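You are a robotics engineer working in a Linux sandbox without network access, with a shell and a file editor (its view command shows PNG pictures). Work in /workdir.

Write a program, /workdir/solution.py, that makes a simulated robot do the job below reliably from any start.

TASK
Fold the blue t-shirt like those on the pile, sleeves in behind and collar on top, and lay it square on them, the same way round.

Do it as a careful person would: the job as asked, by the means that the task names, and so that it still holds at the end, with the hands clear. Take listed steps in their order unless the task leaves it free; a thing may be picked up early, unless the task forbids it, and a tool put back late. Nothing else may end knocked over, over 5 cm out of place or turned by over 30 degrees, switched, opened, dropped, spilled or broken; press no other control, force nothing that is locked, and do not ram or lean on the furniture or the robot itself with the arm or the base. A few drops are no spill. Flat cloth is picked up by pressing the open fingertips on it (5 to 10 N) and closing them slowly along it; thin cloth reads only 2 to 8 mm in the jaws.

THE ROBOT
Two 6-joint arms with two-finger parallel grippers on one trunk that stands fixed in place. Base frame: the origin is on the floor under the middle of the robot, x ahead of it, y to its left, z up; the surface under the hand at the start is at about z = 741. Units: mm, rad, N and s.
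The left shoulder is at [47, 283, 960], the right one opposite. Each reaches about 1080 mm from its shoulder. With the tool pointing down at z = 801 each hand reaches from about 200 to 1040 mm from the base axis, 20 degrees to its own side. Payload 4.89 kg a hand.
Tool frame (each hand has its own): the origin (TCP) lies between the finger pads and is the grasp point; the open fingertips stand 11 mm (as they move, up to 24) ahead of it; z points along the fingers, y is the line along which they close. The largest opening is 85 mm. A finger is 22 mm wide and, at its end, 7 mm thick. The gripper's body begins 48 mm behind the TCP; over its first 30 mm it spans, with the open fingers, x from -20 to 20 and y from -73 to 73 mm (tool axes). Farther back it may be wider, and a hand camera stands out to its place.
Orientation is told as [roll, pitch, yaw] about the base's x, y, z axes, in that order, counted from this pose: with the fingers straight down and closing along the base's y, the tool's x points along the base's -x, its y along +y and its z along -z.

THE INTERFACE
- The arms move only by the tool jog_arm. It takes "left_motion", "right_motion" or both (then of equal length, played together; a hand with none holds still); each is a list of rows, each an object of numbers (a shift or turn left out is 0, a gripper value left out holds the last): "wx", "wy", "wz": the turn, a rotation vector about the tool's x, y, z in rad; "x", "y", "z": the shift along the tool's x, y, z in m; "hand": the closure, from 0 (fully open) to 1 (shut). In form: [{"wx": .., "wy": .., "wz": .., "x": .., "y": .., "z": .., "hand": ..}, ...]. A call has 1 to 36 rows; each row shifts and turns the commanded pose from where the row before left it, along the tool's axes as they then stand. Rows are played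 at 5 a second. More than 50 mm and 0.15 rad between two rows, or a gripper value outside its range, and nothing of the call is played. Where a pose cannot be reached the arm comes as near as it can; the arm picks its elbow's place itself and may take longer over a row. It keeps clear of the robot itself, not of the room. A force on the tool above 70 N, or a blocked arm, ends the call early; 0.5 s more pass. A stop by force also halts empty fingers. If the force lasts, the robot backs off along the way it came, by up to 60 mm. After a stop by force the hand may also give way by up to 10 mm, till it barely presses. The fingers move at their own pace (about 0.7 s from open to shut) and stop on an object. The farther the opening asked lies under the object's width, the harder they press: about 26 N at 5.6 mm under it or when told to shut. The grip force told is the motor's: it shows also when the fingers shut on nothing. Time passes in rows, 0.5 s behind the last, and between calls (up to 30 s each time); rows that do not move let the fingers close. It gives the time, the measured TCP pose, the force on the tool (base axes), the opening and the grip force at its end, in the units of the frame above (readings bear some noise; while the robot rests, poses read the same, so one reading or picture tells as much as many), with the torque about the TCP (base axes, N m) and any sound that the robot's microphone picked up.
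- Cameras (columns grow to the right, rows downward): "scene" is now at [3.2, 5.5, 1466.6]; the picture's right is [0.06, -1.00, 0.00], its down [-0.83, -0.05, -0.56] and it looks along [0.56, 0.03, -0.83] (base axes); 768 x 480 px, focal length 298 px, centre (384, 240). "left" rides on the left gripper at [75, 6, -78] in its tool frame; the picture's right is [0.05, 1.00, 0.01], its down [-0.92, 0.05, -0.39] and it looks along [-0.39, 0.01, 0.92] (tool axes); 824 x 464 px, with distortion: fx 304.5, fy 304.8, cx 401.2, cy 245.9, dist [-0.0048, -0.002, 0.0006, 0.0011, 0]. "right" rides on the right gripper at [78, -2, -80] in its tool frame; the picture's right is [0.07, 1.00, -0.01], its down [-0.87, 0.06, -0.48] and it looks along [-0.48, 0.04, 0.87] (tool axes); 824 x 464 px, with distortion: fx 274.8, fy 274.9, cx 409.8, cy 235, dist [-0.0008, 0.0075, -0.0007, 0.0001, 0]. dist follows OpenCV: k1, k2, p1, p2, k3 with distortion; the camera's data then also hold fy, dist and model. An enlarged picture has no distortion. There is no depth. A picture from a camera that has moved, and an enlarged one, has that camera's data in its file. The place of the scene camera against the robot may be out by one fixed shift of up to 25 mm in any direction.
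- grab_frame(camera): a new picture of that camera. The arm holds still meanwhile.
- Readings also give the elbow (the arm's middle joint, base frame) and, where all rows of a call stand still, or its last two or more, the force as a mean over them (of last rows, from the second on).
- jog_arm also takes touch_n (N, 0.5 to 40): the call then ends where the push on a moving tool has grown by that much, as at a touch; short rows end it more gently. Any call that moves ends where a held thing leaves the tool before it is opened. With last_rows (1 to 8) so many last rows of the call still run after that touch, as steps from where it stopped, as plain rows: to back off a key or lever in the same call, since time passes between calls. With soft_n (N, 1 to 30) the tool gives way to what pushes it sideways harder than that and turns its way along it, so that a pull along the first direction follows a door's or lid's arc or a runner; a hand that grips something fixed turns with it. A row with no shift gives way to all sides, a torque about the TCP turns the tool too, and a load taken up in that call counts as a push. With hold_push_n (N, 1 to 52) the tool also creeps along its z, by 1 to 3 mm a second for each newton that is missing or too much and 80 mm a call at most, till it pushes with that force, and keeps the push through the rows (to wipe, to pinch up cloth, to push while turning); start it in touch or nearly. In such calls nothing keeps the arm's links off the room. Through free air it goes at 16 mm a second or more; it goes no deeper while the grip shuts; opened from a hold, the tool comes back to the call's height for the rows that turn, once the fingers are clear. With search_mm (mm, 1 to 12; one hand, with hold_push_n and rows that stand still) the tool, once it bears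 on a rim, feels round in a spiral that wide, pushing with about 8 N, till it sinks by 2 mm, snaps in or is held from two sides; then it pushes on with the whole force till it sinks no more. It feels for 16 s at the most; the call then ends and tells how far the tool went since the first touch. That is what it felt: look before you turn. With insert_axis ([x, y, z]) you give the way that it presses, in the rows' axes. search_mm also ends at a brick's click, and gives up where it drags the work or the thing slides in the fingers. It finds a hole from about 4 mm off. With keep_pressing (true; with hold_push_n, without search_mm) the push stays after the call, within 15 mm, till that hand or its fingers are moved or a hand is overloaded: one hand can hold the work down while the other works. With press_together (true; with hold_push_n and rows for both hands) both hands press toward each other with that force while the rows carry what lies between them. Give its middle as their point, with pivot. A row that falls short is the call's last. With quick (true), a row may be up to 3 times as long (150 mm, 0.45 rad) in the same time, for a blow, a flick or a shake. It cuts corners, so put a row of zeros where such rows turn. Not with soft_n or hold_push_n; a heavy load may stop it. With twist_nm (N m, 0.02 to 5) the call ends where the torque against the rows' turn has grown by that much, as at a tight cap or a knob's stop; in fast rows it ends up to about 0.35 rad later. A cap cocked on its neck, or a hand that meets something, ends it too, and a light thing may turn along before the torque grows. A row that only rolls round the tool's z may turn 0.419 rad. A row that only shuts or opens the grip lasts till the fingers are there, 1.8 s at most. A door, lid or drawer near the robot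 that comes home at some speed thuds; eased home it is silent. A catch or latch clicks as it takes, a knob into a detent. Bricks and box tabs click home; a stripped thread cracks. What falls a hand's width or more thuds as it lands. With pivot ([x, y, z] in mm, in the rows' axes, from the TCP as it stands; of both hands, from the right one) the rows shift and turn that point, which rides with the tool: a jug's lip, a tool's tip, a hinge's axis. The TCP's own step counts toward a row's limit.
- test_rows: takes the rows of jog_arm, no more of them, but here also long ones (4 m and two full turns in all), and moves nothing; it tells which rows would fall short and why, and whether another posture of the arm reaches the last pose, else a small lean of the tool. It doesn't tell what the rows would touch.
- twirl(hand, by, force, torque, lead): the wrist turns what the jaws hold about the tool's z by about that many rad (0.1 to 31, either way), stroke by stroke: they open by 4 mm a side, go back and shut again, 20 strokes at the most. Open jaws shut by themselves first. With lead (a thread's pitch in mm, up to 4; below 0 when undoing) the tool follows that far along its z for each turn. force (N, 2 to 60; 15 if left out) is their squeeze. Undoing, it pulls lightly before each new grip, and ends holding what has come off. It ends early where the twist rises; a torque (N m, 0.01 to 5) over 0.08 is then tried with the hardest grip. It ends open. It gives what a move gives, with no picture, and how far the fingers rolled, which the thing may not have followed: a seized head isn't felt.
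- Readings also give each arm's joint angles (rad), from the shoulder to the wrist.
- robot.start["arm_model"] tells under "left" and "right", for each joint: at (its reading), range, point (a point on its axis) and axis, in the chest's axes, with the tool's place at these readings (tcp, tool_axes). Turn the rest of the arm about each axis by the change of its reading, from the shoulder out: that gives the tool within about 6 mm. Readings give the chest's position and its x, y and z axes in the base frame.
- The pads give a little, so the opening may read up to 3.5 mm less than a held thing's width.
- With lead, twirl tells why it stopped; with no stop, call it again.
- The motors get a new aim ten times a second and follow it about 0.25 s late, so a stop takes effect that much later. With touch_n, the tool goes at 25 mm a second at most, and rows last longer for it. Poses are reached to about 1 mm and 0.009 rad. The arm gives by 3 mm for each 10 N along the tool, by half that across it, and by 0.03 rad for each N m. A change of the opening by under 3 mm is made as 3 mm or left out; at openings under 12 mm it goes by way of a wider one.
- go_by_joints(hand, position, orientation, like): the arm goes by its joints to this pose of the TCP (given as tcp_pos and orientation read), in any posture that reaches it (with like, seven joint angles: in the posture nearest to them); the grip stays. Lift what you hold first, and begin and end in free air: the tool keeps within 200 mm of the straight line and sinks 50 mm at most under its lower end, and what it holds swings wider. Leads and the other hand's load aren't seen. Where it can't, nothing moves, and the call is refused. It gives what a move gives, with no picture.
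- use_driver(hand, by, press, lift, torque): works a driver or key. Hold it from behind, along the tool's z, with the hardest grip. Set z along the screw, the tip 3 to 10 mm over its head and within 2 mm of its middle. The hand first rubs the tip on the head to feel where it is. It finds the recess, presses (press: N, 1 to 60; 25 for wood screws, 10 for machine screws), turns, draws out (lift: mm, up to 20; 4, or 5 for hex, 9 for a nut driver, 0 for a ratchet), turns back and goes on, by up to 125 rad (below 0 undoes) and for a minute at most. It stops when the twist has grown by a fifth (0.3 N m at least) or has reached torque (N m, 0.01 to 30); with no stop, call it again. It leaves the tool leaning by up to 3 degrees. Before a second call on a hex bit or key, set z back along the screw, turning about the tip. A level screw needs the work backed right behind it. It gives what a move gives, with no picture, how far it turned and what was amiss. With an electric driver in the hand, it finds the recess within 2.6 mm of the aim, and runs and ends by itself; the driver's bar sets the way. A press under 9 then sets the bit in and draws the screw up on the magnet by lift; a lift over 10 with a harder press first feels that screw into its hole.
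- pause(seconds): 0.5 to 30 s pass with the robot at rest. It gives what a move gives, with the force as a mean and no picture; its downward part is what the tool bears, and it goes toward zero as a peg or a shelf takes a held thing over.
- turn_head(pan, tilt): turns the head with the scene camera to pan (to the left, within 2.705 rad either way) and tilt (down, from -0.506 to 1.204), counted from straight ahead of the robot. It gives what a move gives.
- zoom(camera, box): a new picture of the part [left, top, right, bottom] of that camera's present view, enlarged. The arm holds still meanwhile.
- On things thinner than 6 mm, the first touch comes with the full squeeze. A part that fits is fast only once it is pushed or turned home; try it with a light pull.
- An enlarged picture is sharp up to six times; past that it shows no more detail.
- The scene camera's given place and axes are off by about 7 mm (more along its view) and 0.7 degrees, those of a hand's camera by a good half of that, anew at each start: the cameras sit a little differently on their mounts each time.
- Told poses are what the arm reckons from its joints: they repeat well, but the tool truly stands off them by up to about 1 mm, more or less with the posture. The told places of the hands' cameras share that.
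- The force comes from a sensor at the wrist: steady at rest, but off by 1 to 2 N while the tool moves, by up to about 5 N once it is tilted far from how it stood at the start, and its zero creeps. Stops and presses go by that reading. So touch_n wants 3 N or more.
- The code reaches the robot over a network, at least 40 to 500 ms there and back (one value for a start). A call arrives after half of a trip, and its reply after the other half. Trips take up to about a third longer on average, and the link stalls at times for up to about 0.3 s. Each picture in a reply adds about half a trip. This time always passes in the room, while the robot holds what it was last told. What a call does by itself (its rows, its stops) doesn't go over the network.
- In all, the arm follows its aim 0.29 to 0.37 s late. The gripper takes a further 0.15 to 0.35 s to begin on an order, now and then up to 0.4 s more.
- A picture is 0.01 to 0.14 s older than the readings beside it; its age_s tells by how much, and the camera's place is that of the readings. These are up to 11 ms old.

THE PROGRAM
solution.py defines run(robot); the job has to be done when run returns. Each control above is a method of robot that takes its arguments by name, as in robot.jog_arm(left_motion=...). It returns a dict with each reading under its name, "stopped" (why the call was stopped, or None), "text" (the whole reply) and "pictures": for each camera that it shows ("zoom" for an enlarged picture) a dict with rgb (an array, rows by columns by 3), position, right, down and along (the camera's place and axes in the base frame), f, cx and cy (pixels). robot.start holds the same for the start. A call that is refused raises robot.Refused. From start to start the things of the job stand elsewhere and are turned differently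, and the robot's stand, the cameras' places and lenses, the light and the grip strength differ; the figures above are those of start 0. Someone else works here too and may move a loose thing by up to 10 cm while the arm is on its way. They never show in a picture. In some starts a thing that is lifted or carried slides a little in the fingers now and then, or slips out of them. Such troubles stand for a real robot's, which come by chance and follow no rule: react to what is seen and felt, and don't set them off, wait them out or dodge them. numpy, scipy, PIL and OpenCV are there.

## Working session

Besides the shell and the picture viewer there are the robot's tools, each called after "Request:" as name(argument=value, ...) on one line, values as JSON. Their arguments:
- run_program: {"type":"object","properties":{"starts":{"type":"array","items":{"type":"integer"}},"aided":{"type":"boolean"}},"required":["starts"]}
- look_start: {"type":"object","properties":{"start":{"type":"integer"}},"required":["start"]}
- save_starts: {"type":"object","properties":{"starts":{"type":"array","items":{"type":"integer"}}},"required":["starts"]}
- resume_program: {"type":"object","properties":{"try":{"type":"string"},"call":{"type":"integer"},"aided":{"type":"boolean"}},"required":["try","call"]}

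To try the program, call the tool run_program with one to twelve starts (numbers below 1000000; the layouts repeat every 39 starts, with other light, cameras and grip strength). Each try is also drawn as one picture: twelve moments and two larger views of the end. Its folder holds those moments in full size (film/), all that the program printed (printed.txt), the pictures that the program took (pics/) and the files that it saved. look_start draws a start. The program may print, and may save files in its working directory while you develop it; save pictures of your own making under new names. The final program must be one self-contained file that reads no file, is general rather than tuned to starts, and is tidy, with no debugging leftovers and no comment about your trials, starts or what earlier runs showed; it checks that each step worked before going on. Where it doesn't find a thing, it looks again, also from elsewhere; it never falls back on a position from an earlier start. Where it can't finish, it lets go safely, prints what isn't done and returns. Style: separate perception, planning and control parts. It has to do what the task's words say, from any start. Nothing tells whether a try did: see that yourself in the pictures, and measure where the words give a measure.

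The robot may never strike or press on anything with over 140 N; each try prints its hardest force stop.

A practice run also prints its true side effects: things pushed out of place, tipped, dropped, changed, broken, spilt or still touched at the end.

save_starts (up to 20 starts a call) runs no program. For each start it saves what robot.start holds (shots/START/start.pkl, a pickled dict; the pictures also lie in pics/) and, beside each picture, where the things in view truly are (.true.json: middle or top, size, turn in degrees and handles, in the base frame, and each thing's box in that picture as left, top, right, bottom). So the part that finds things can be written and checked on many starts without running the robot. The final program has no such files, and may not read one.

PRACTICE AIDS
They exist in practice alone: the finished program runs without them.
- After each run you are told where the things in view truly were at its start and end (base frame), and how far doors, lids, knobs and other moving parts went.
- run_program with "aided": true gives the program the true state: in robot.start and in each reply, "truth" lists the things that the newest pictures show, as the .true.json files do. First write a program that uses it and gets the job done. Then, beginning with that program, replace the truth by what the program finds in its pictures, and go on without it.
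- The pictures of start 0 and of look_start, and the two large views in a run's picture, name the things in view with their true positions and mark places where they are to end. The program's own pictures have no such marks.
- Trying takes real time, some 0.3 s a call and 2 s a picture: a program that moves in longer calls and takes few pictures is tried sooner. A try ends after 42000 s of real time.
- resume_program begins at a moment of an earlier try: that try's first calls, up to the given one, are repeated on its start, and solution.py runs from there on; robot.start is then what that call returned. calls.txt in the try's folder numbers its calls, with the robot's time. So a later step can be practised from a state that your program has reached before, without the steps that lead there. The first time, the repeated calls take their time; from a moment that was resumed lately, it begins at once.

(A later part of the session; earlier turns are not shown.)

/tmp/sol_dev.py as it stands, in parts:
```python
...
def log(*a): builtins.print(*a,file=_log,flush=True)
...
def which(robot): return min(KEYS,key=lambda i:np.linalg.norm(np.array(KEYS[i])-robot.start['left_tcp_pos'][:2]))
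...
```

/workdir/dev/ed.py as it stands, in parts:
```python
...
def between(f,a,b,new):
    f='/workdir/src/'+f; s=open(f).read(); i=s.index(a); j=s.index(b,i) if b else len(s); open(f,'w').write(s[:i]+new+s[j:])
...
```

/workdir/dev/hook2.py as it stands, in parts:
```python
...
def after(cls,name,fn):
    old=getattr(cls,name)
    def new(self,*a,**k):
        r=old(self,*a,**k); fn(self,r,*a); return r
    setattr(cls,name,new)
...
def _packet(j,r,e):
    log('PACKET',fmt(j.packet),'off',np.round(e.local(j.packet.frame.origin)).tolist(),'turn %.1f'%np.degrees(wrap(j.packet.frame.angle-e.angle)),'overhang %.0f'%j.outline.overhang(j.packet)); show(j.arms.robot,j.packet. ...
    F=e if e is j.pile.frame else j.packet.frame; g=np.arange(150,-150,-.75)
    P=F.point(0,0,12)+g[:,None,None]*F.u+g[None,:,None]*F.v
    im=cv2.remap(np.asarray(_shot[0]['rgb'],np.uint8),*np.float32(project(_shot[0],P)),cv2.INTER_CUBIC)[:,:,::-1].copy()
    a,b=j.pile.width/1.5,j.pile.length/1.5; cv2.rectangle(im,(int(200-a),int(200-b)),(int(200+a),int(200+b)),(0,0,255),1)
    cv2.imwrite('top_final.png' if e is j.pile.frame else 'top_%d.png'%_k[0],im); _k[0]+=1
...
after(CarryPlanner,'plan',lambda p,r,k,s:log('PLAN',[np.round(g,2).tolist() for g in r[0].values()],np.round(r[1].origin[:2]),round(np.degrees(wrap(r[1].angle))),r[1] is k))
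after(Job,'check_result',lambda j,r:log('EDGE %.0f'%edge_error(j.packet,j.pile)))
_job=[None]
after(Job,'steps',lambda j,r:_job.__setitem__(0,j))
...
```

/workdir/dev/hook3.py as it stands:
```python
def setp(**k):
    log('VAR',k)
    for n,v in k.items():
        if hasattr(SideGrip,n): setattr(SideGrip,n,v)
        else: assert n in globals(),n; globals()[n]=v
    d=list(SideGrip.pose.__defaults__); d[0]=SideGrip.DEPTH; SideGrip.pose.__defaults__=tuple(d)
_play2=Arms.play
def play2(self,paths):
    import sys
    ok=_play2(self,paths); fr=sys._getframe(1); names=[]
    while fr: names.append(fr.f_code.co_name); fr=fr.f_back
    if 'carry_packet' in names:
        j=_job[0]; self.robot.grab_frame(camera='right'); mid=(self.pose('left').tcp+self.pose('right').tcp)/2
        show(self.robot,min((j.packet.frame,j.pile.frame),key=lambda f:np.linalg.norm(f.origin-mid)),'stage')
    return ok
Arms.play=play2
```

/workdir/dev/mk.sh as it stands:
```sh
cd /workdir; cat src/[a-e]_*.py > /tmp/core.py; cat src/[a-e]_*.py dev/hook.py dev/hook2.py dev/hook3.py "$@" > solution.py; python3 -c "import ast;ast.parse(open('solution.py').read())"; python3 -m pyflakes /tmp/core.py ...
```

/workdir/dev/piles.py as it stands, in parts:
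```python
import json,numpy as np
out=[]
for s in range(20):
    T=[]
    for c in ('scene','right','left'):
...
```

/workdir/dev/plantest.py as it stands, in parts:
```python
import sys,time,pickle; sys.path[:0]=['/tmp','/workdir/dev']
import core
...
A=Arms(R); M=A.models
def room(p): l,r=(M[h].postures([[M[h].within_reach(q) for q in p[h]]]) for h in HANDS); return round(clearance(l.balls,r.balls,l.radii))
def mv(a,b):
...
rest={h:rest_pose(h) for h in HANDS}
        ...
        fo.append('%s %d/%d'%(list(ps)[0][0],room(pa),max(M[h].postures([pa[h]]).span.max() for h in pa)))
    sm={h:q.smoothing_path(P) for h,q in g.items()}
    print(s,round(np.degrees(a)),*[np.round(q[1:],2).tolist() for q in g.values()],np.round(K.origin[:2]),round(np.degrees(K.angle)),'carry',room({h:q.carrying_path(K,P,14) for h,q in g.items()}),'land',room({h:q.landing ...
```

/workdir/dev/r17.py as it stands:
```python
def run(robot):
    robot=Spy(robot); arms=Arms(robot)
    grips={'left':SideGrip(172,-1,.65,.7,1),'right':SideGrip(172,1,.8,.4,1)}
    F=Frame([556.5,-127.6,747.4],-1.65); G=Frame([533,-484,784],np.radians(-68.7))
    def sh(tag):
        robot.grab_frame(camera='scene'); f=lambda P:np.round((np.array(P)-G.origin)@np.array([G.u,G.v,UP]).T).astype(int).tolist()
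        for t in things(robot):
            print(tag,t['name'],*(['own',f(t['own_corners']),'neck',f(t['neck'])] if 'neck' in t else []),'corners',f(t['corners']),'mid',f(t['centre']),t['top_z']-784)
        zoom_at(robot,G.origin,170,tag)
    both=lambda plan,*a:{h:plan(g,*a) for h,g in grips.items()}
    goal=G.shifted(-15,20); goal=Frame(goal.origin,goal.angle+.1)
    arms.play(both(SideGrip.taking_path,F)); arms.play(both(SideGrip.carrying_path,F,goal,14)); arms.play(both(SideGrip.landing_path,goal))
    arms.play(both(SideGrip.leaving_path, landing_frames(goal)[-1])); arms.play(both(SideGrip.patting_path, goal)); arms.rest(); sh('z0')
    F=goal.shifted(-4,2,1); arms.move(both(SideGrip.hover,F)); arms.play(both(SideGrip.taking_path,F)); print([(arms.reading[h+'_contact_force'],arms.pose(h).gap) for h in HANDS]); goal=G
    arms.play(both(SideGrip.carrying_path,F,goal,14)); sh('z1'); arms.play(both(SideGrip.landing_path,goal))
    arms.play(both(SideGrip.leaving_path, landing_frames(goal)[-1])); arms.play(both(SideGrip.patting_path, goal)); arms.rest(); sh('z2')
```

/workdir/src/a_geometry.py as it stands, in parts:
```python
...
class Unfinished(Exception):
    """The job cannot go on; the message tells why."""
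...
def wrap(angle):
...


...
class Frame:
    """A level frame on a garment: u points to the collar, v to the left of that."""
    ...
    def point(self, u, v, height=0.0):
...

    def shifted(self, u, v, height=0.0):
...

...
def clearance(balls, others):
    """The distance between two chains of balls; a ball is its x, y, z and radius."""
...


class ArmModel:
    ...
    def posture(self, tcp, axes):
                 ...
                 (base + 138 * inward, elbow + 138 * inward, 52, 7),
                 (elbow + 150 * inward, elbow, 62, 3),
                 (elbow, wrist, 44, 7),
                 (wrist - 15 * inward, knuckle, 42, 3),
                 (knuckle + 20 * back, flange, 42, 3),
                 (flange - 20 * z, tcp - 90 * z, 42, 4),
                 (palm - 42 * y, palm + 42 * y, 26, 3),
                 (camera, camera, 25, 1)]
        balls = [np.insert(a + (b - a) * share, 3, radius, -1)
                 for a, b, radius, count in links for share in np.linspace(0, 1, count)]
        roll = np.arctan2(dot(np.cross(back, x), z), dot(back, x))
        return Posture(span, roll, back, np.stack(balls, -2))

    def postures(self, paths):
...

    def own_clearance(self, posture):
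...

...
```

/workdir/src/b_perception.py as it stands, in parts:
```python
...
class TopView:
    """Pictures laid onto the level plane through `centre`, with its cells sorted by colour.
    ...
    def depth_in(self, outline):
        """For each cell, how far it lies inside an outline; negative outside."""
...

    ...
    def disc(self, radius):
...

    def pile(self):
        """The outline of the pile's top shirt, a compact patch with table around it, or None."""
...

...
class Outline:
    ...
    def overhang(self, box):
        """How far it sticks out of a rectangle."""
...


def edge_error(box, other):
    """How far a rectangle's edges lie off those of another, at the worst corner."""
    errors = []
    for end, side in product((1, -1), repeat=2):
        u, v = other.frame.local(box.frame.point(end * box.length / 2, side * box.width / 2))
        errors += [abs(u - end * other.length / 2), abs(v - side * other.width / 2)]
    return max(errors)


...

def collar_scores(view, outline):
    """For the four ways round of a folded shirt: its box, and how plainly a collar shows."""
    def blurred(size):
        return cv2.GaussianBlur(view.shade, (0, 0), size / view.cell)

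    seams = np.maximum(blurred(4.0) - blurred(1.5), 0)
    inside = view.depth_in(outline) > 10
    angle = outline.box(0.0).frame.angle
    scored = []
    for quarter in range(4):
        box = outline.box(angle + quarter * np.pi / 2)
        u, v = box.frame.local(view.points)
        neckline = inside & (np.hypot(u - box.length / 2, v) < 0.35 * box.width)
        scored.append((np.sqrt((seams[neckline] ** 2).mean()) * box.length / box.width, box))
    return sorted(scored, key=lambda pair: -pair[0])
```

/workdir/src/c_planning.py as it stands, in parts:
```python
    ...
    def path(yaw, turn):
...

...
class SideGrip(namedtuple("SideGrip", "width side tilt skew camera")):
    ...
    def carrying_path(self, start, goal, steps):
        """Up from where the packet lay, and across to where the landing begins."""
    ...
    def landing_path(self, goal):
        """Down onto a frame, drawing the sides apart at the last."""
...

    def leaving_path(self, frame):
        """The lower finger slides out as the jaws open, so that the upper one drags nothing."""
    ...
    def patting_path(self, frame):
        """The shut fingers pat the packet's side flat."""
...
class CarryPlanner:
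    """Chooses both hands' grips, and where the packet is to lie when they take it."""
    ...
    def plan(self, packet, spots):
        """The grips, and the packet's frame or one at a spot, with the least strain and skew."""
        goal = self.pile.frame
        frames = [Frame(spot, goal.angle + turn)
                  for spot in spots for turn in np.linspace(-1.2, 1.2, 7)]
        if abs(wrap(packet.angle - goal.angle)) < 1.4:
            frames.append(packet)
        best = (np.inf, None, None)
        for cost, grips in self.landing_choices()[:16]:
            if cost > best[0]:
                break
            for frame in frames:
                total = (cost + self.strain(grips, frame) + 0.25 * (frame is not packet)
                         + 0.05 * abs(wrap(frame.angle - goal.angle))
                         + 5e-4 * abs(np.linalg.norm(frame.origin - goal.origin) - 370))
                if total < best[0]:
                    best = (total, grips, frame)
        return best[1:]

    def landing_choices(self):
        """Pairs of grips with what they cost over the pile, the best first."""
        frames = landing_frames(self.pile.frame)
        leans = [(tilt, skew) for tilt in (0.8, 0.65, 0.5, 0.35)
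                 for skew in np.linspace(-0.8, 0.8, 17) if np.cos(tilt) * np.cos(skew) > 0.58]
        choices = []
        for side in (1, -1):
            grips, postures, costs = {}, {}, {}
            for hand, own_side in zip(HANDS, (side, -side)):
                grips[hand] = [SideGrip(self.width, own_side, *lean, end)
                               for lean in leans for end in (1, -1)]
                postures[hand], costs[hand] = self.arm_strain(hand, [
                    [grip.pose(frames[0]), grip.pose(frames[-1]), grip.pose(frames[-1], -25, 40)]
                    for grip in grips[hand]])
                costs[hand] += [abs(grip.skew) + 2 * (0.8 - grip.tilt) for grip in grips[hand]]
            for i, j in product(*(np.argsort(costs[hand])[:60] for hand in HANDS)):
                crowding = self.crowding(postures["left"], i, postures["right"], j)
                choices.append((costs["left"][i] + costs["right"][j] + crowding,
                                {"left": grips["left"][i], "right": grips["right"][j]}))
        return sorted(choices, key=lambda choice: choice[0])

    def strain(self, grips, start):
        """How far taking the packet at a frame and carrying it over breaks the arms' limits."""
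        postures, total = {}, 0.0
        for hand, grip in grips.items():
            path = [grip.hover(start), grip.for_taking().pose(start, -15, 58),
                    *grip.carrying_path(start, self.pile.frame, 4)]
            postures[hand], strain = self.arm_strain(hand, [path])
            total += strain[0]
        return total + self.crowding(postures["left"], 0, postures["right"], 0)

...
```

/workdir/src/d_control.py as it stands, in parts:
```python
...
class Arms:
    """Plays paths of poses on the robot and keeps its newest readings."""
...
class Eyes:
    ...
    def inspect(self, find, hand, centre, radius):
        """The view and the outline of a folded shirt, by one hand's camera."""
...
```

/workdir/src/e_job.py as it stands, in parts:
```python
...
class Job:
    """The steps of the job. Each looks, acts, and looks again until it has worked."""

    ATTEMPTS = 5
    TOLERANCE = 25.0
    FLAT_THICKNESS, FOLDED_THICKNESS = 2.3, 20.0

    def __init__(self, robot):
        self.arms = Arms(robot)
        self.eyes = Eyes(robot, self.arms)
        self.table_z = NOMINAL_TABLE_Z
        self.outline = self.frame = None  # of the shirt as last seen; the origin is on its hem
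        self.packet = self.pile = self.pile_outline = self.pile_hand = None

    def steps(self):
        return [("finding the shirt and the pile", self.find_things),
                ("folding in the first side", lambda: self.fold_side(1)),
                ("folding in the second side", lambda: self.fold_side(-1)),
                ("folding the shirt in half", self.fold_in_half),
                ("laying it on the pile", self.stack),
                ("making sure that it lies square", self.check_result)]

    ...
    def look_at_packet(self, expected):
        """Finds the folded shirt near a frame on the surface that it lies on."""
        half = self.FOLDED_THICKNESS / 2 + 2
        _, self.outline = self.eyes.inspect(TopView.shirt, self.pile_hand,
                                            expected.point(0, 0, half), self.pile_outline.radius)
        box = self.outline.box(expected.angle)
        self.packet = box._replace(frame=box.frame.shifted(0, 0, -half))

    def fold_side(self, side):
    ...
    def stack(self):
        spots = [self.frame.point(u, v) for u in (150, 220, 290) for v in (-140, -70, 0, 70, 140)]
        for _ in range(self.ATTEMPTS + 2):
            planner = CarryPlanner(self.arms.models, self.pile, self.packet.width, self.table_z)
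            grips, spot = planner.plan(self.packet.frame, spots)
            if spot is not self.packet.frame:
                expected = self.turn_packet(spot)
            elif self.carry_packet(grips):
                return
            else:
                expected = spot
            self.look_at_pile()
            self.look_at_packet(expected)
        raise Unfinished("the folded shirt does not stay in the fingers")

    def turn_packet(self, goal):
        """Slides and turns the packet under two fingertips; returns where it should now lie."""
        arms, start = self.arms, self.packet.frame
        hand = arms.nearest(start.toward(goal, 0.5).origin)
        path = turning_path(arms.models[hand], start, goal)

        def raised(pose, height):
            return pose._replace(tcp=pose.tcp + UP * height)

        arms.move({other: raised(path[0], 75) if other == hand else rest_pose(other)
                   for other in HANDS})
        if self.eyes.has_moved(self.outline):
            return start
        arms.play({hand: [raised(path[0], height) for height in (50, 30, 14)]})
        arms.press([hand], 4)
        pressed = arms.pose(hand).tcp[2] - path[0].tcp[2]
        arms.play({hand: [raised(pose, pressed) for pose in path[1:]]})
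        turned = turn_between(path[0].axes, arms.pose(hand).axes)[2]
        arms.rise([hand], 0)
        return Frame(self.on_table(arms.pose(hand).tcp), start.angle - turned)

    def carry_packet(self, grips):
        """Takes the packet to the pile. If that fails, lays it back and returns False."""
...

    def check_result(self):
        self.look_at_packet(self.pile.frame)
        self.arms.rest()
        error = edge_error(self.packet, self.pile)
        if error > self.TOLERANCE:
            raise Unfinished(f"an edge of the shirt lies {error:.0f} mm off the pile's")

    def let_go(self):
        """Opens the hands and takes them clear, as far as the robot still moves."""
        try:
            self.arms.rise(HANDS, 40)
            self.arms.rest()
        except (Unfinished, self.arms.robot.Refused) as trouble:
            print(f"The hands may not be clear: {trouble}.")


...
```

View /tmp/z.png

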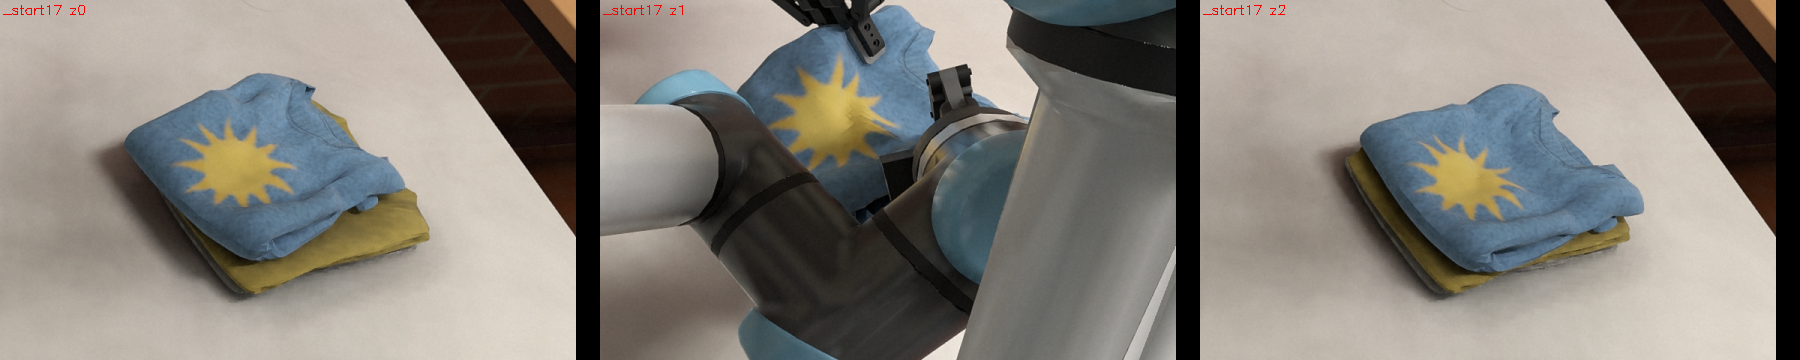

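```bash
cd /workdir && python3 - <<'EOF'
import sys; sys.path.insert(0,'/workdir/dev'); from ed import *
sub(B,'''def collar_scores(view, outline):
    """For the four ways round of a folded shirt: its box, and how plainly a collar shows."""
''','''def collar_scores(view, outline, printed=False):
    """For the four ways round of a folded shirt: how plainly a collar shows, and its box."""
''')
sub(B,'''    inside = view.depth_in(outline) > 10
''','''    inside = view.depth_in(outline) > 10
    if printed:
        inside &= cv2.dilate(np.uint8(view.yellow), view.disc(16)) == 0
''')
sub(B,'''def edge_error(box, other):''','''def size_error(box, other):
    return max(abs(box.length - other.length), abs(box.width - other.width))


def edge_error(box, other):''')
sub(J,'''    TOLERANCE = 25.0
''','''    TOLERANCE, MAX_OVERHANG = 25.0, 15.0
''')
sub(J,'''                ("making sure that it lies square", self.check_result)]''','''                ("squaring it up", self.square_up)]''')
sub(J,'''        """Finds the folded shirt near a frame on the surface that it lies on."""
        half = self.FOLDED_THICKNESS / 2 + 2
        _, self.outline = self.eyes.inspect(TopView.shirt, self.pile_hand,
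                                            expected.point(0, 0, half), self.pile_outline.radius)
        box = self.outline.box(expected.angle)
        self.packet = box._replace(frame=box.frame.shifted(0, 0, -half))
''','''        """Finds the folded shirt near a frame on the surface that it lies on; returns the view."""
        half = self.FOLDED_THICKNESS / 2 + 2
        view, self.outline = self.eyes.inspect(
            TopView.shirt, self.pile_hand, expected.point(0, 0, half), self.pile_outline.radius)
        box = self.outline.box(expected.angle)
        self.packet = box._replace(frame=box.frame.shifted(0, 0, -half))
        return view
''')
sub(J,'''            planner = CarryPlanner(self.arms.models, self.pile, self.packet.width, self.table_z)
            grips, spot = planner.plan(self.packet.frame, spots)
''','''            grips, spot = self.plan_carry(spots)
''')
sub(J,'''    def turn_packet(self, goal):''','''    def plan_carry(self, spots):
        if size_error(self.packet, self.pile) > 2 * self.TOLERANCE:
            raise Unfinished("the shirt has come unfolded")
        planner = CarryPlanner(self.arms.models, self.pile, self.packet.width, self.table_z)
        return planner.plan(self.packet.frame, spots)

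    def turn_packet(self, goal):''')
between(J,'    def check_result(self):','    def let_go(','''    def square_up(self):
        """Lays the packet anew while that can bring its edges much nearer to the pile's."""
        view = self.look_at_packet(self.pile.frame)
        for _ in range(2):
            good_enough = max(0.75 * self.TOLERANCE, size_error(self.packet, self.pile) / 2 + 10)
            if not good_enough < edge_error(self.packet, self.pile) < self.pile.width / 3:
                break
            self.carry_packet(self.plan_carry([])[0])
            view = self.look_at_packet(self.pile.frame)
        self.arms.rest()
        self.check_neatness(view)

    def check_neatness(self, view):
        measures = [("its size is off by", size_error(self.packet, self.pile), self.TOLERANCE),
                    ("an edge is off by", edge_error(self.packet, self.pile), self.TOLERANCE),
                    ("it sticks out by", self.outline.overhang(self.packet), self.MAX_OVERHANG)]
        faults = [f"{words} {mm:.0f} mm" for words, mm, limit in measures if mm > limit]
        _, by_collar = collar_scores(view, self.outline, printed=True)[0]
        if by_collar.frame.u @ self.pile.frame.u < 0.7:
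            faults.append("its collar does not show at the right end")
        if faults:
            raise Unfinished("the shirt is laid down, but " + " and ".join(faults))

''')
s=open('dev/hook2.py').read()
s=s.replace("after(Job,'check_result',lambda j,r:log('EDGE %.0f'%edge_error(j.packet,j.pile)))\n","")
s=s.replace("    F=e if e is j.pile.frame","    log('COLLAR',[(round(c*1000),round(np.degrees(wrap(b.frame.angle-j.packet.frame.angle)))) for c,b in collar_scores(r,j.outline,True)]); e is j.pile.frame and log('EDGE %.0f'%edge_error(j.packet,j.pile))\n    F=e if e is j.pile.frame")
open('dev/hook2.py','w').write(s)
s=open('dev/plantest.py').read().replace("clearance(l.balls,r.balls,l.radii)","clearance(l.balls,r.balls).min()").replace('smoothing_path','patting_path').replace("fo,'t %.1f'%t)","'own',[round(min(M[h].own_clearance(M[h].postures([q.carrying_path(K,P,14)+q.landing_path(P)+q.leaving_path(P)+q.patting_path(P)])).min() for h,q in g.items()))],'t %.1f'%t)")
open('dev/plantest.py','w').write(s)
EOF
bash dev/mk.sh; python3 dev/plantest.py
```

```text
0 14 [1.0, 0.8, 0.0, 1.0] [-1.0, 0.8, 0.0, 1.0] [543. -35.] 14 carry 44 land 44 pat 142 to 205 back 154 own [164] t 4.9
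1 -33 [1.0, 0.8, 0.3, -1.0] [-1.0, 0.8, 0.0, -1.0] [ 584. -197.] -33 carry 118 land 118 pat 161 to 203 back 178 own [119] t 4.9
2 -57 [1.0, 0.8, 0.3, -1.0] [-1.0, 0.8, -0.1, -1.0] [695. -29.] -57 carry 130 land 130 pat 161 to 203 back 174 own [53] t 4.9
3 4 [1.0, 0.8, 0.0, -1.0] [-1.0, 0.8, 0.0, -1.0] [573.  37.] 4 carry 130 land 130 pat 162 to 205 back 190 own [205] t 5.0
4 59 [1.0, 0.8, -0.4, -1.0] [-1.0, 0.8, 0.0, 1.0] [506.   1.] 59 carry 46 land 46 pat 73 to 201 back 105 own [139] t 4.9
5 -13 [1.0, 0.8, 0.0, -1.0] [-1.0, 0.8, 0.0, -1.0] [663.  51.] -13 carry 130 land 130 pat 162 to 205 back 189 own [106] t 5.0
6 77 [1.0, 0.8, -0.5, 1.0] [-1.0, 0.65, 0.0, 1.0] [567.   5.] 77 carry 43 land 43 pat 91 to 196 back 138 own [163] t 5.1
7 0 [1.0, 0.8, 0.0, -1.0] [-1.0, 0.8, 0.0, -1.0] [679. -85.] 0 carry 106 land 106 pat 162 to 205 back 187 own [207] t 5.2
8 -51 [1.0, 0.8, 0.3, -1.0] [-1.0, 0.8, 0.0, 1.0] [ 638. -191.] -5 carry 100 land 100 pat 161 to 203 back 173 own [53] t 5.0
9 -5 [1.0, 0.8, 0.0, -1.0] [-1.0, 0.8, 0.0, -1.0] [590. -16.] -5 carry 106 land 106 pat 162 to 205 back 188 own [123] t 4.9
10 10 [1.0, 0.8, 0.0, 1.0] [-1.0, 0.8, 0.0, 1.0] [ 758. -242.] 10 carry 122 land 122 pat 162 to 205 back 182 own [277] t 4.7
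11 -50 [1.0, 0.8, 0.0, 1.0] [-1.0, 0.8, -0.1, -1.0] [513.  61.] -50 carry 130 land 130 pat 162 to 204 back 176 own [51] t 4.2
12 -67 [-1.0, 0.8, 0.5, 1.0] [1.0, 0.8, 0.5, 1.0] [542. -17.] 213 carry 15 land 39 pat 48 to 189 back 60 own [208] t 4.0
13 25 [1.0, 0.8, -0.5, 1.0] [-1.0, 0.8, 0.0, 1.0] [ 577. -128.] 25 carry 41 land 41 pat 125 to 199 back 142 own [212] t 4.9
14 -71 [-1.0, 0.8, 0.4, -1.0] [1.0, 0.65, 0.5, 1.0] [573. -36.] -140 carry 26 land 39 pat 38 to 192 back 62 own [216] t 4.9
15 -41 [1.0, 0.8, 0.0, -1.0] [-1.0, 0.8, -0.1, 1.0] [ 597. -184.] 5 carry 117 land 114 pat 155 to 204 back 162 own [34] t 3.6
16 67 [1.0, 0.65, -0.7, -1.0] [-1.0, 0.8, -0.3, -1.0] [468. -88.] 67 carry 35 land 35 pat 67 to 183 back 87 own [175] t 4.9
17 -69 [-1.0, 0.65, 0.7, 1.0] [1.0, 0.8, 0.4, 1.0] [552. -70.] -92 carry 35 land 39 pat 68 to 66 back 56 own [198] t 4.8
18 34 [1.0, 0.8, 0.0, 1.0] [-1.0, 0.8, 0.0, 1.0] [497.  48.] 34 carry 119 land 119 pat 162 to 205 back 180 own [113] t 4.9
19 0 [1.0, 0.8, 0.0, 1.0] [-1.0, 0.8, 0.0, 1.0] [ 584. -138.] 0 carry 130 land 130 pat 162 to 205 back 181 own [226] t 4.7
```

```bash
cd /workdir && python3 - <<'EOF'
import sys; sys.path.insert(0,'/workdir/dev'); from ed import *
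sub(A,'''        balls = [np.insert(a + (b - a) * share, 3, radius, -1)
                 for a, b, radius, count in links for share in np.linspace(0, 1, count)]
''','''        centres = np.concatenate([np.linspace(a, b, n, axis=-2) for a, b, _, n in links], -2)
        radii = [radius for _, _, radius, n in links for _ in range(n)]
''')
sub(A,"np.stack(balls, -2))","np.insert(centres, 3, radii, -1))")
between(C,'''        best = (np.inf, None, None)''','''    def landing_choices''','''        efforts = [0.25 * (frame is not packet) + 0.05 * abs(wrap(frame.angle - goal.angle))
                   + 5e-4 * abs(np.linalg.norm(frame.origin - goal.origin) - 370)
                   for frame in frames]
        least, best = np.inf, None
        for (cost, grips), index in product(self.landing_choices()[:16], np.argsort(efforts)):
            if cost + efforts[index] < least:
                total = cost + efforts[index] + self.strain(grips, frames[index])
                if total < least:
                    least, best = total, (grips, frames[index])
        return best

''')
sub(C,"if abs(wrap(packet.angle - goal.angle)) < 1.4:","if abs(wrap(packet.angle - goal.angle)) < 1.4 or not spots:")
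sub(C,"self.pile.frame, 4)]","self.pile.frame, 8)]")
EOF
bash dev/mk.sh; python3 dev/plantest.py
```

```text
0 14 [1.0, 0.8, 0.0, 1.0] [-1.0, 0.8, 0.0, 1.0] [543. -35.] 14 carry 44 land 44 pat 142 to 205 back 154 own [164] t 0.8
1 -33 [1.0, 0.8, 0.3, -1.0] [-1.0, 0.8, 0.0, -1.0] [ 584. -197.] -33 carry 118 land 118 pat 161 to 203 back 178 own [119] t 0.8
2 -57 [1.0, 0.8, 0.3, -1.0] [-1.0, 0.8, -0.1, -1.0] [695. -29.] -57 carry 130 land 130 pat 161 to 203 back 174 own [53] t 0.7
3 4 [1.0, 0.8, 0.0, -1.0] [-1.0, 0.8, 0.0, -1.0] [573.  37.] 4 carry 130 land 130 pat 162 to 205 back 190 own [205] t 0.8
4 59 [1.0, 0.8, -0.4, -1.0] [-1.0, 0.8, 0.0, 1.0] [506.   1.] 59 carry 46 land 46 pat 73 to 201 back 105 own [139] t 0.7
5 -13 [1.0, 0.8, 0.0, -1.0] [-1.0, 0.8, 0.0, -1.0] [663.  51.] -13 carry 130 land 130 pat 162 to 205 back 189 own [106] t 0.9
6 77 [1.0, 0.8, -0.5, 1.0] [-1.0, 0.65, 0.0, 1.0] [567.   5.] 77 carry 43 land 43 pat 91 to 196 back 138 own [163] t 3.1
7 0 [1.0, 0.8, 0.0, -1.0] [-1.0, 0.8, 0.0, -1.0] [679. -85.] 0 carry 106 land 106 pat 162 to 205 back 187 own [207] t 0.8
8 -51 [1.0, 0.8, 0.3, -1.0] [-1.0, 0.8, 0.0, 1.0] [ 638. -191.] -5 carry 100 land 100 pat 161 to 203 back 173 own [53] t 0.8
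9 -5 [1.0, 0.8, 0.0, -1.0] [-1.0, 0.8, 0.0, -1.0] [590. -16.] -5 carry 106 land 106 pat 162 to 205 back 188 own [123] t 0.8
10 10 [1.0, 0.8, 0.0, 1.0] [-1.0, 0.8, 0.0, 1.0] [ 758. -242.] 10 carry 122 land 122 pat 162 to 205 back 182 own [277] t 0.7
11 -50 [1.0, 0.8, 0.0, 1.0] [-1.0, 0.8, -0.1, -1.0] [513.  61.] -50 carry 130 land 130 pat 162 to 204 back 176 own [51] t 0.7
12 -67 [1.0, 0.65, 0.6, -1.0] [-1.0, 0.8, -0.2, -1.0] [711. -73.] -67 carry 116 land 116 pat 147 to 199 back 158 own [38] t 3.1
13 25 [1.0, 0.8, -0.5, 1.0] [-1.0, 0.8, 0.0, 1.0] [ 577. -128.] 25 carry 41 land 41 pat 125 to 199 back 142 own [212] t 0.8
14 -71 [-1.0, 0.8, 0.4, -1.0] [1.0, 0.65, 0.5, 1.0] [ 648. -100.] -140 carry 27 land 39 pat 38 to 192 back 62 own [233] t 5.5
15 -41 [1.0, 0.8, 0.0, -1.0] [-1.0, 0.8, -0.1, 1.0] [ 597. -184.] 5 carry 117 land 114 pat 155 to 204 back 162 own [34] t 0.8
16 67 [1.0, 0.65, -0.7, -1.0] [-1.0, 0.8, -0.3, -1.0] [468. -88.] 67 carry 35 land 35 pat 67 to 183 back 87 own [175] t 5.2
17 -69 [-1.0, 0.65, 0.7, 1.0] [1.0, 0.8, 0.4, 1.0] [ 581. -207.] -46 carry 39 land 39 pat 68 to 57 back 56 own [278] t 1.9
18 34 [1.0, 0.8, 0.0, 1.0] [-1.0, 0.8, 0.0, 1.0] [497.  48.] 34 carry 119 land 119 pat 162 to 205 back 180 own [113] t 0.7
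19 0 [1.0, 0.8, 0.0, 1.0] [-1.0, 0.8, 0.0, 1.0] [ 584. -138.] 0 carry 130 land 130 pat 162 to 205 back 181 own [226] t 0.7
```

```bash
cd /workdir && cat > dev/v2.py <<'EOF'
def inject(nth,share,pick):
    old=Arms.send; n=[0]
    def send(self,paths):
        import sys
        fr=sys._getframe(1); names=[]
        while fr: names.append(fr.f_code.co_name); fr=fr.f_back
        if 'play_or_return' in names and 'play_to_end' not in names:
            n[0]+=1
            if n[0]==nth:
                k=int(share*len(paths[list(paths)[0]])); h=list(paths)[pick]; log('NOTE slip',nth,share,h)
                P={g:p[:k]+[p[k]]*9 for g,p in paths.items()}; P[h][k+1:k+5]=[paths[h][k]._replace(gap=35)]*4
                old(self,P); return False
        return old(self,paths)
    Arms.send=send
def offset(u,v,a):
    old=Job.carry_packet; n=[0]
    def carry_packet(self,g):
        p=self.pile; n[0]+=1
        if n[0]==1: self.pile=p._replace(frame=Frame(p.frame.point(u,v),p.frame.angle+a)); log('NOTE offset')
        r=old(self,g); self.pile=p; return r
    Job.carry_packet=carry_packet
def variant(robot):
    i=which(robot)
    if i==0: inject(1,.5,0)
    if i==1: inject(3,.3,0)
    if i==2: inject(4,.2,0)
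    if i==3: offset(12,-25,.08)
EOF
bash dev/mk.sh dev/v2.py
```

```text
(no output)
```

Request:
run_program(starts=[9,11,15,18,19,8,12,17,0,1,2,3], aided=true)

```text
start 9: the program ran to its end; ended at 149 s after 96 calls; force stops 0; side effects: none; picture: runs/024_start9/film.png
truly, at the start (base frame, mm): blue t-shirt middle [539.0, 126.0, 751.0], its own corners (two of the hem, then the upper outer ends) [[299.0, -28.0, 751.0], [317.0, 305.0, 751.0], [667.0, 372.0, 752.0], [640.0, -132.0, 751.0]], the middle of its top edge [741.0, 116.0, 751.0], 100% lying open; folded t-shirt middle [484.0, -365.0, 779.0]; folded t-shirt middle [490.0, -360.0, 759.0]
truly, at the end (base frame, mm): blue t-shirt middle [475.0, -367.0, 803.0], its own corners (two of the hem, then the upper outer ends) [[569.0, -353.0, 796.0], [562.0, -392.0, 797.0], [509.0, -300.0, 808.0], [502.0, -432.0, 806.0]], the middle of its top edge [584.0, -382.0, 791.0], 25% lying open; folded t-shirt middle [484.0, -365.0, 778.0]; folded t-shirt middle [490.0, -360.0, 758.0]
The blue t-shirt lies folded on the pile.

start 11: the program ran to its end; ended at 186 s after 96 calls; force stops 0; side effects: none; picture: runs/024_start11/film.png
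truly, at the start (base frame, mm): blue t-shirt middle [594.0, 64.0, 752.0], its own corners (two of the hem, then the upper outer ends) [[370.0, -112.0, 752.0], [356.0, 221.0, 752.0], [699.0, 321.0, 753.0], [719.0, -183.0, 753.0]], the middle of its top edge [797.0, 72.0, 752.0], 100% lying open; folded t-shirt middle [537.0, -325.0, 780.0]; folded t-shirt middle [546.0, -325.0, 760.0]
truly, at the end (base frame, mm): blue t-shirt middle [537.0, -313.0, 803.0], its own corners (two of the hem, then the upper outer ends) [[628.0, -362.0, 795.0], [585.0, -404.0, 801.0], [601.0, -276.0, 810.0], [500.0, -374.0, 810.0]], the middle of its top edge [607.0, -397.0, 794.0], 25% lying open; folded t-shirt middle [538.0, -325.0, 779.0]; folded t-shirt middle [546.0, -325.0, 760.0]
The blue t-shirt lies folded on the pile.

start 15: the program ran to its end; ended at 162 s after 98 calls; force stops 0; side effects: none; picture: runs/024_start15/film.png
truly, at the start (base frame, mm): blue t-shirt middle [559.0, -37.0, 743.0], its own corners (two of the hem, then the upper outer ends) [[306.0, -168.0, 743.0], [354.0, 162.0, 743.0], [709.0, 196.0, 744.0], [635.0, -303.0, 744.0]], the middle of its top edge [760.0, -66.0, 743.0], 100% lying open; folded t-shirt middle [399.0, -475.0, 771.0]; folded t-shirt middle [408.0, -474.0, 751.0]
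truly, at the end (base frame, mm): blue t-shirt middle [397.0, -461.0, 794.0], its own corners (two of the hem, then the upper outer ends) [[478.0, -505.0, 791.0], [447.0, -545.0, 788.0], [461.0, -427.0, 804.0], [381.0, -527.0, 791.0]], the middle of its top edge [478.0, -532.0, 783.0], 25% lying open; folded t-shirt middle [400.0, -476.0, 770.0]; folded t-shirt middle [408.0, -474.0, 751.0]
The blue t-shirt lies folded on the pile.

start 18: the program ran to its end; ended at 149 s after 98 calls; force stops 0; side effects: none; picture: runs/024_start18/film.png
truly, at the start (base frame, mm): blue t-shirt middle [576.0, 121.0, 737.0], its own corners (two of the hem, then the upper outer ends) [[352.0, -55.0, 737.0], [337.0, 277.0, 737.0], [679.0, 378.0, 738.0], [702.0, -126.0, 738.0]], the middle of its top edge [778.0, 130.0, 737.0], 100% lying open; folded t-shirt middle [521.0, -335.0, 765.0]; folded t-shirt middle [522.0, -327.0, 745.0]
truly, at the end (base frame, mm): blue t-shirt middle [518.0, -350.0, 788.0], its own corners (two of the hem, then the upper outer ends) [[581.0, -267.0, 785.0], [614.0, -319.0, 787.0], [502.0, -278.0, 796.0], [572.0, -399.0, 792.0]], the middle of its top edge [614.0, -297.0, 781.0], 25% lying open; folded t-shirt middle [521.0, -335.0, 764.0]; folded t-shirt middle [522.0, -327.0, 744.0]
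The blue t-shirt lies folded on the pile.

start 19: the program ran to its end; ended at 169 s after 98 calls; force stops 0; side effects: none; picture: runs/024_start19/film.png
truly, at the start (base frame, mm): blue t-shirt middle [596.0, 2.0, 749.0], its own corners (two of the hem, then the upper outer ends) [[364.0, -164.0, 748.0], [364.0, 169.0, 749.0], [711.0, 254.0, 749.0], [709.0, -250.0, 749.0]], the middle of its top edge [798.0, 2.0, 748.0], 100% lying open; folded t-shirt middle [490.0, -485.0, 776.0]; folded t-shirt middle [496.0, -478.0, 757.0]
truly, at the end (base frame, mm): blue t-shirt middle [480.0, -482.0, 801.0], its own corners (two of the hem, then the upper outer ends) [[567.0, -467.0, 796.0], [555.0, -524.0, 789.0], [503.0, -417.0, 806.0], [516.0, -542.0, 804.0]], the middle of its top edge [585.0, -489.0, 789.0], 23% lying open; folded t-shirt middle [490.0, -485.0, 775.0]; folded t-shirt middle [496.0, -479.0, 756.0]
The blue t-shirt lies folded on the pile.

start 8: the program ran to its end; ended at 165 s after 98 calls; force stops 0; side effects: none; picture: runs/024_start8/film.png
truly, at the start (base frame, mm): blue t-shirt middle [574.0, -53.0, 743.0], its own corners (two of the hem, then the upper outer ends) [[349.0, -228.0, 743.0], [336.0, 104.0, 743.0], [679.0, 204.0, 744.0], [699.0, -300.0, 744.0]], the middle of its top edge [777.0, -45.0, 743.0], 100% lying open; folded t-shirt middle [460.0, -479.0, 771.0]; folded t-shirt middle [468.0, -480.0, 751.0]
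truly, at the end (base frame, mm): blue t-shirt middle [456.0, -468.0, 795.0], its own corners (two of the hem, then the upper outer ends) [[544.0, -522.0, 786.0], [491.0, -560.0, 789.0], [525.0, -438.0, 801.0], [435.0, -531.0, 800.0]], the middle of its top edge [531.0, -545.0, 783.0], 26% lying open; folded t-shirt middle [460.0, -480.0, 770.0]; folded t-shirt middle [468.0, -480.0, 751.0]
The blue t-shirt lies folded on the pile.

start 12: the program ran to its end; ended at 229 s after 112 calls; force stops 0; side effects: none; picture: runs/024_start12/film.png
truly, at the start (base frame, mm): blue t-shirt middle [644.0, 50.0, 733.0], its own corners (two of the hem, then the upper outer ends) [[541.0, -216.0, 733.0], [359.0, 62.0, 733.0], [602.0, 324.0, 734.0], [878.0, -99.0, 734.0]], the middle of its top edge [813.0, 161.0, 733.0], 100% lying open; folded t-shirt middle [530.0, -430.0, 761.0]; folded t-shirt middle [538.0, -433.0, 741.0]
truly, at the end (base frame, mm): blue t-shirt middle [523.0, -424.0, 782.0], its own corners (two of the hem, then the upper outer ends) [[582.0, -497.0, 779.0], [537.0, -509.0, 780.0], [590.0, -434.0, 790.0], [484.0, -482.0, 780.0]], the middle of its top edge [567.0, -524.0, 773.0], 26% lying open; folded t-shirt middle [530.0, -431.0, 759.0]; folded t-shirt middle [538.0, -434.0, 740.0]
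The blue t-shirt lies folded on the pile.

start 17: the program ran to its end; ended at 206 s after 120 calls; force stops 0; side effects: none; picture: runs/024_start17/film.png
truly, at the start (base frame, mm): blue t-shirt middle [633.0, -53.0, 750.0], its own corners (two of the hem, then the upper outer ends) [[439.0, -263.0, 749.0], [372.0, 63.0, 749.0], [694.0, 217.0, 750.0], [796.0, -277.0, 750.0]], the middle of its top edge [831.0, -12.0, 749.0], 100% lying open; folded t-shirt middle [533.0, -489.0, 777.0]; folded t-shirt middle [541.0, -493.0, 757.0]
truly, at the end (base frame, mm): blue t-shirt middle [534.0, -480.0, 798.0], its own corners (two of the hem, then the upper outer ends) [[598.0, -548.0, 791.0], [540.0, -577.0, 801.0], [596.0, -492.0, 807.0], [517.0, -528.0, 784.0]], the middle of its top edge [528.0, -563.0, 803.0], 23% lying open; folded t-shirt middle [534.0, -490.0, 774.0]; folded t-shirt middle [541.0, -493.0, 756.0]
Stopped: the shirt is laid down, but its collar does not show at the right end. Not done: squaring it up.

start 0: the program ran to its end; ended at 226 s after 137 calls; force stops 0; side effects: none; picture: runs/024_start0/film.png
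truly, at the start (base frame, mm): blue t-shirt middle [554.0, -31.0, 743.0], its own corners (two of the hem, then the upper outer ends) [[394.0, -268.0, 743.0], [279.0, 45.0, 743.0], [574.0, 245.0, 744.0], [749.0, -229.0, 744.0]], the middle of its top edge [744.0, 39.0, 742.0], 100% lying open; folded t-shirt middle [416.0, -385.0, 771.0]; folded t-shirt middle [420.0, -377.0, 751.0]
truly, at the end (base frame, mm): blue t-shirt middle [398.0, -389.0, 796.0], its own corners (two of the hem, then the upper outer ends) [[483.0, -341.0, 791.0], [497.0, -372.0, 792.0], [373.0, -421.0, 795.0], [415.0, -409.0, 784.0]], the middle of its top edge [496.0, -355.0, 789.0], 25% lying open; folded t-shirt middle [416.0, -385.0, 769.0]; folded t-shirt middle [420.0, -377.0, 750.0]
Stopped: the shirt is laid down, but its size is off by 37 mm and it sticks out by 26 mm. Not done: squaring it up.

start 1: the program ran to its end; ended at 179 s after 109 calls; force stops 0; side effects: none; picture: runs/024_start1/film.png
truly, at the start (base frame, mm): blue t-shirt middle [513.0, -63.0, 752.0], its own corners (two of the hem, then the upper outer ends) [[298.0, -252.0, 751.0], [266.0, 80.0, 752.0], [603.0, 199.0, 752.0], [651.0, -303.0, 752.0]], the middle of its top edge [715.0, -44.0, 751.0], 100% lying open; folded t-shirt middle [501.0, -539.0, 779.0]; folded t-shirt middle [509.0, -537.0, 759.0]
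truly, at the end (base frame, mm): blue t-shirt middle [500.0, -530.0, 803.0], its own corners (two of the hem, then the upper outer ends) [[579.0, -568.0, 803.0], [561.0, -601.0, 801.0], [561.0, -492.0, 810.0], [494.0, -607.0, 803.0]], the middle of its top edge [589.0, -584.0, 791.0], 25% lying open; folded t-shirt middle [501.0, -539.0, 778.0]; folded t-shirt middle [509.0, -537.0, 759.0]
The blue t-shirt lies folded on the pile.

start 2: the program ran to its end; ended at 201 s after 140 calls; force stops 0; side effects: none; picture: runs/024_start2/film.png
truly, at the start (base frame, mm): blue t-shirt middle [643.0, 46.0, 752.0], its own corners (two of the hem, then the upper outer ends) [[398.0, -100.0, 751.0], [427.0, 231.0, 751.0], [780.0, 287.0, 752.0], [735.0, -215.0, 751.0]], the middle of its top edge [845.0, 28.0, 751.0], 100% lying open; folded t-shirt middle [556.0, -375.0, 779.0]; folded t-shirt middle [565.0, -376.0, 759.0]
truly, at the end (base frame, mm): blue t-shirt middle [547.0, -364.0, 802.0], its own corners (two of the hem, then the upper outer ends) [[620.0, -416.0, 793.0], [564.0, -439.0, 798.0], [604.0, -350.0, 803.0], [531.0, -394.0, 787.0]], the middle of its top edge [603.0, -437.0, 792.0], 24% lying open; folded t-shirt middle [554.0, -376.0, 777.0]; folded t-shirt middle [565.0, -377.0, 759.0]
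Stopped: the shirt is laid down, but its size is off by 40 mm. Not done: squaring it up.

start 3: the program ran to its end; ended at 171 s after 119 calls; force stops 0; side effects: none; picture: runs/024_start3/film.png
truly, at the start (base frame, mm): blue t-shirt middle [597.0, -29.0, 742.0], its own corners (two of the hem, then the upper outer ends) [[412.0, -241.0, 746.0], [336.0, 82.0, 742.0], [652.0, 240.0, 743.0], [762.0, -250.0, 743.0]], the middle of its top edge [795.0, 15.0, 741.0], 100% lying open; folded t-shirt middle [543.0, -314.0, 769.0]; folded t-shirt middle [548.0, -308.0, 749.0]
truly, at the end (base frame, mm): blue t-shirt middle [532.0, -311.0, 791.0], its own corners (two of the hem, then the upper outer ends) [[621.0, -284.0, 788.0], [624.0, -335.0, 789.0], [559.0, -246.0, 802.0], [569.0, -377.0, 793.0]], the middle of its top edge [643.0, -316.0, 781.0], 25% lying open; folded t-shirt middle [541.0, -312.0, 767.0]; folded t-shirt middle [549.0, -308.0, 749.0]
The blue t-shirt lies folded on the pile.
```

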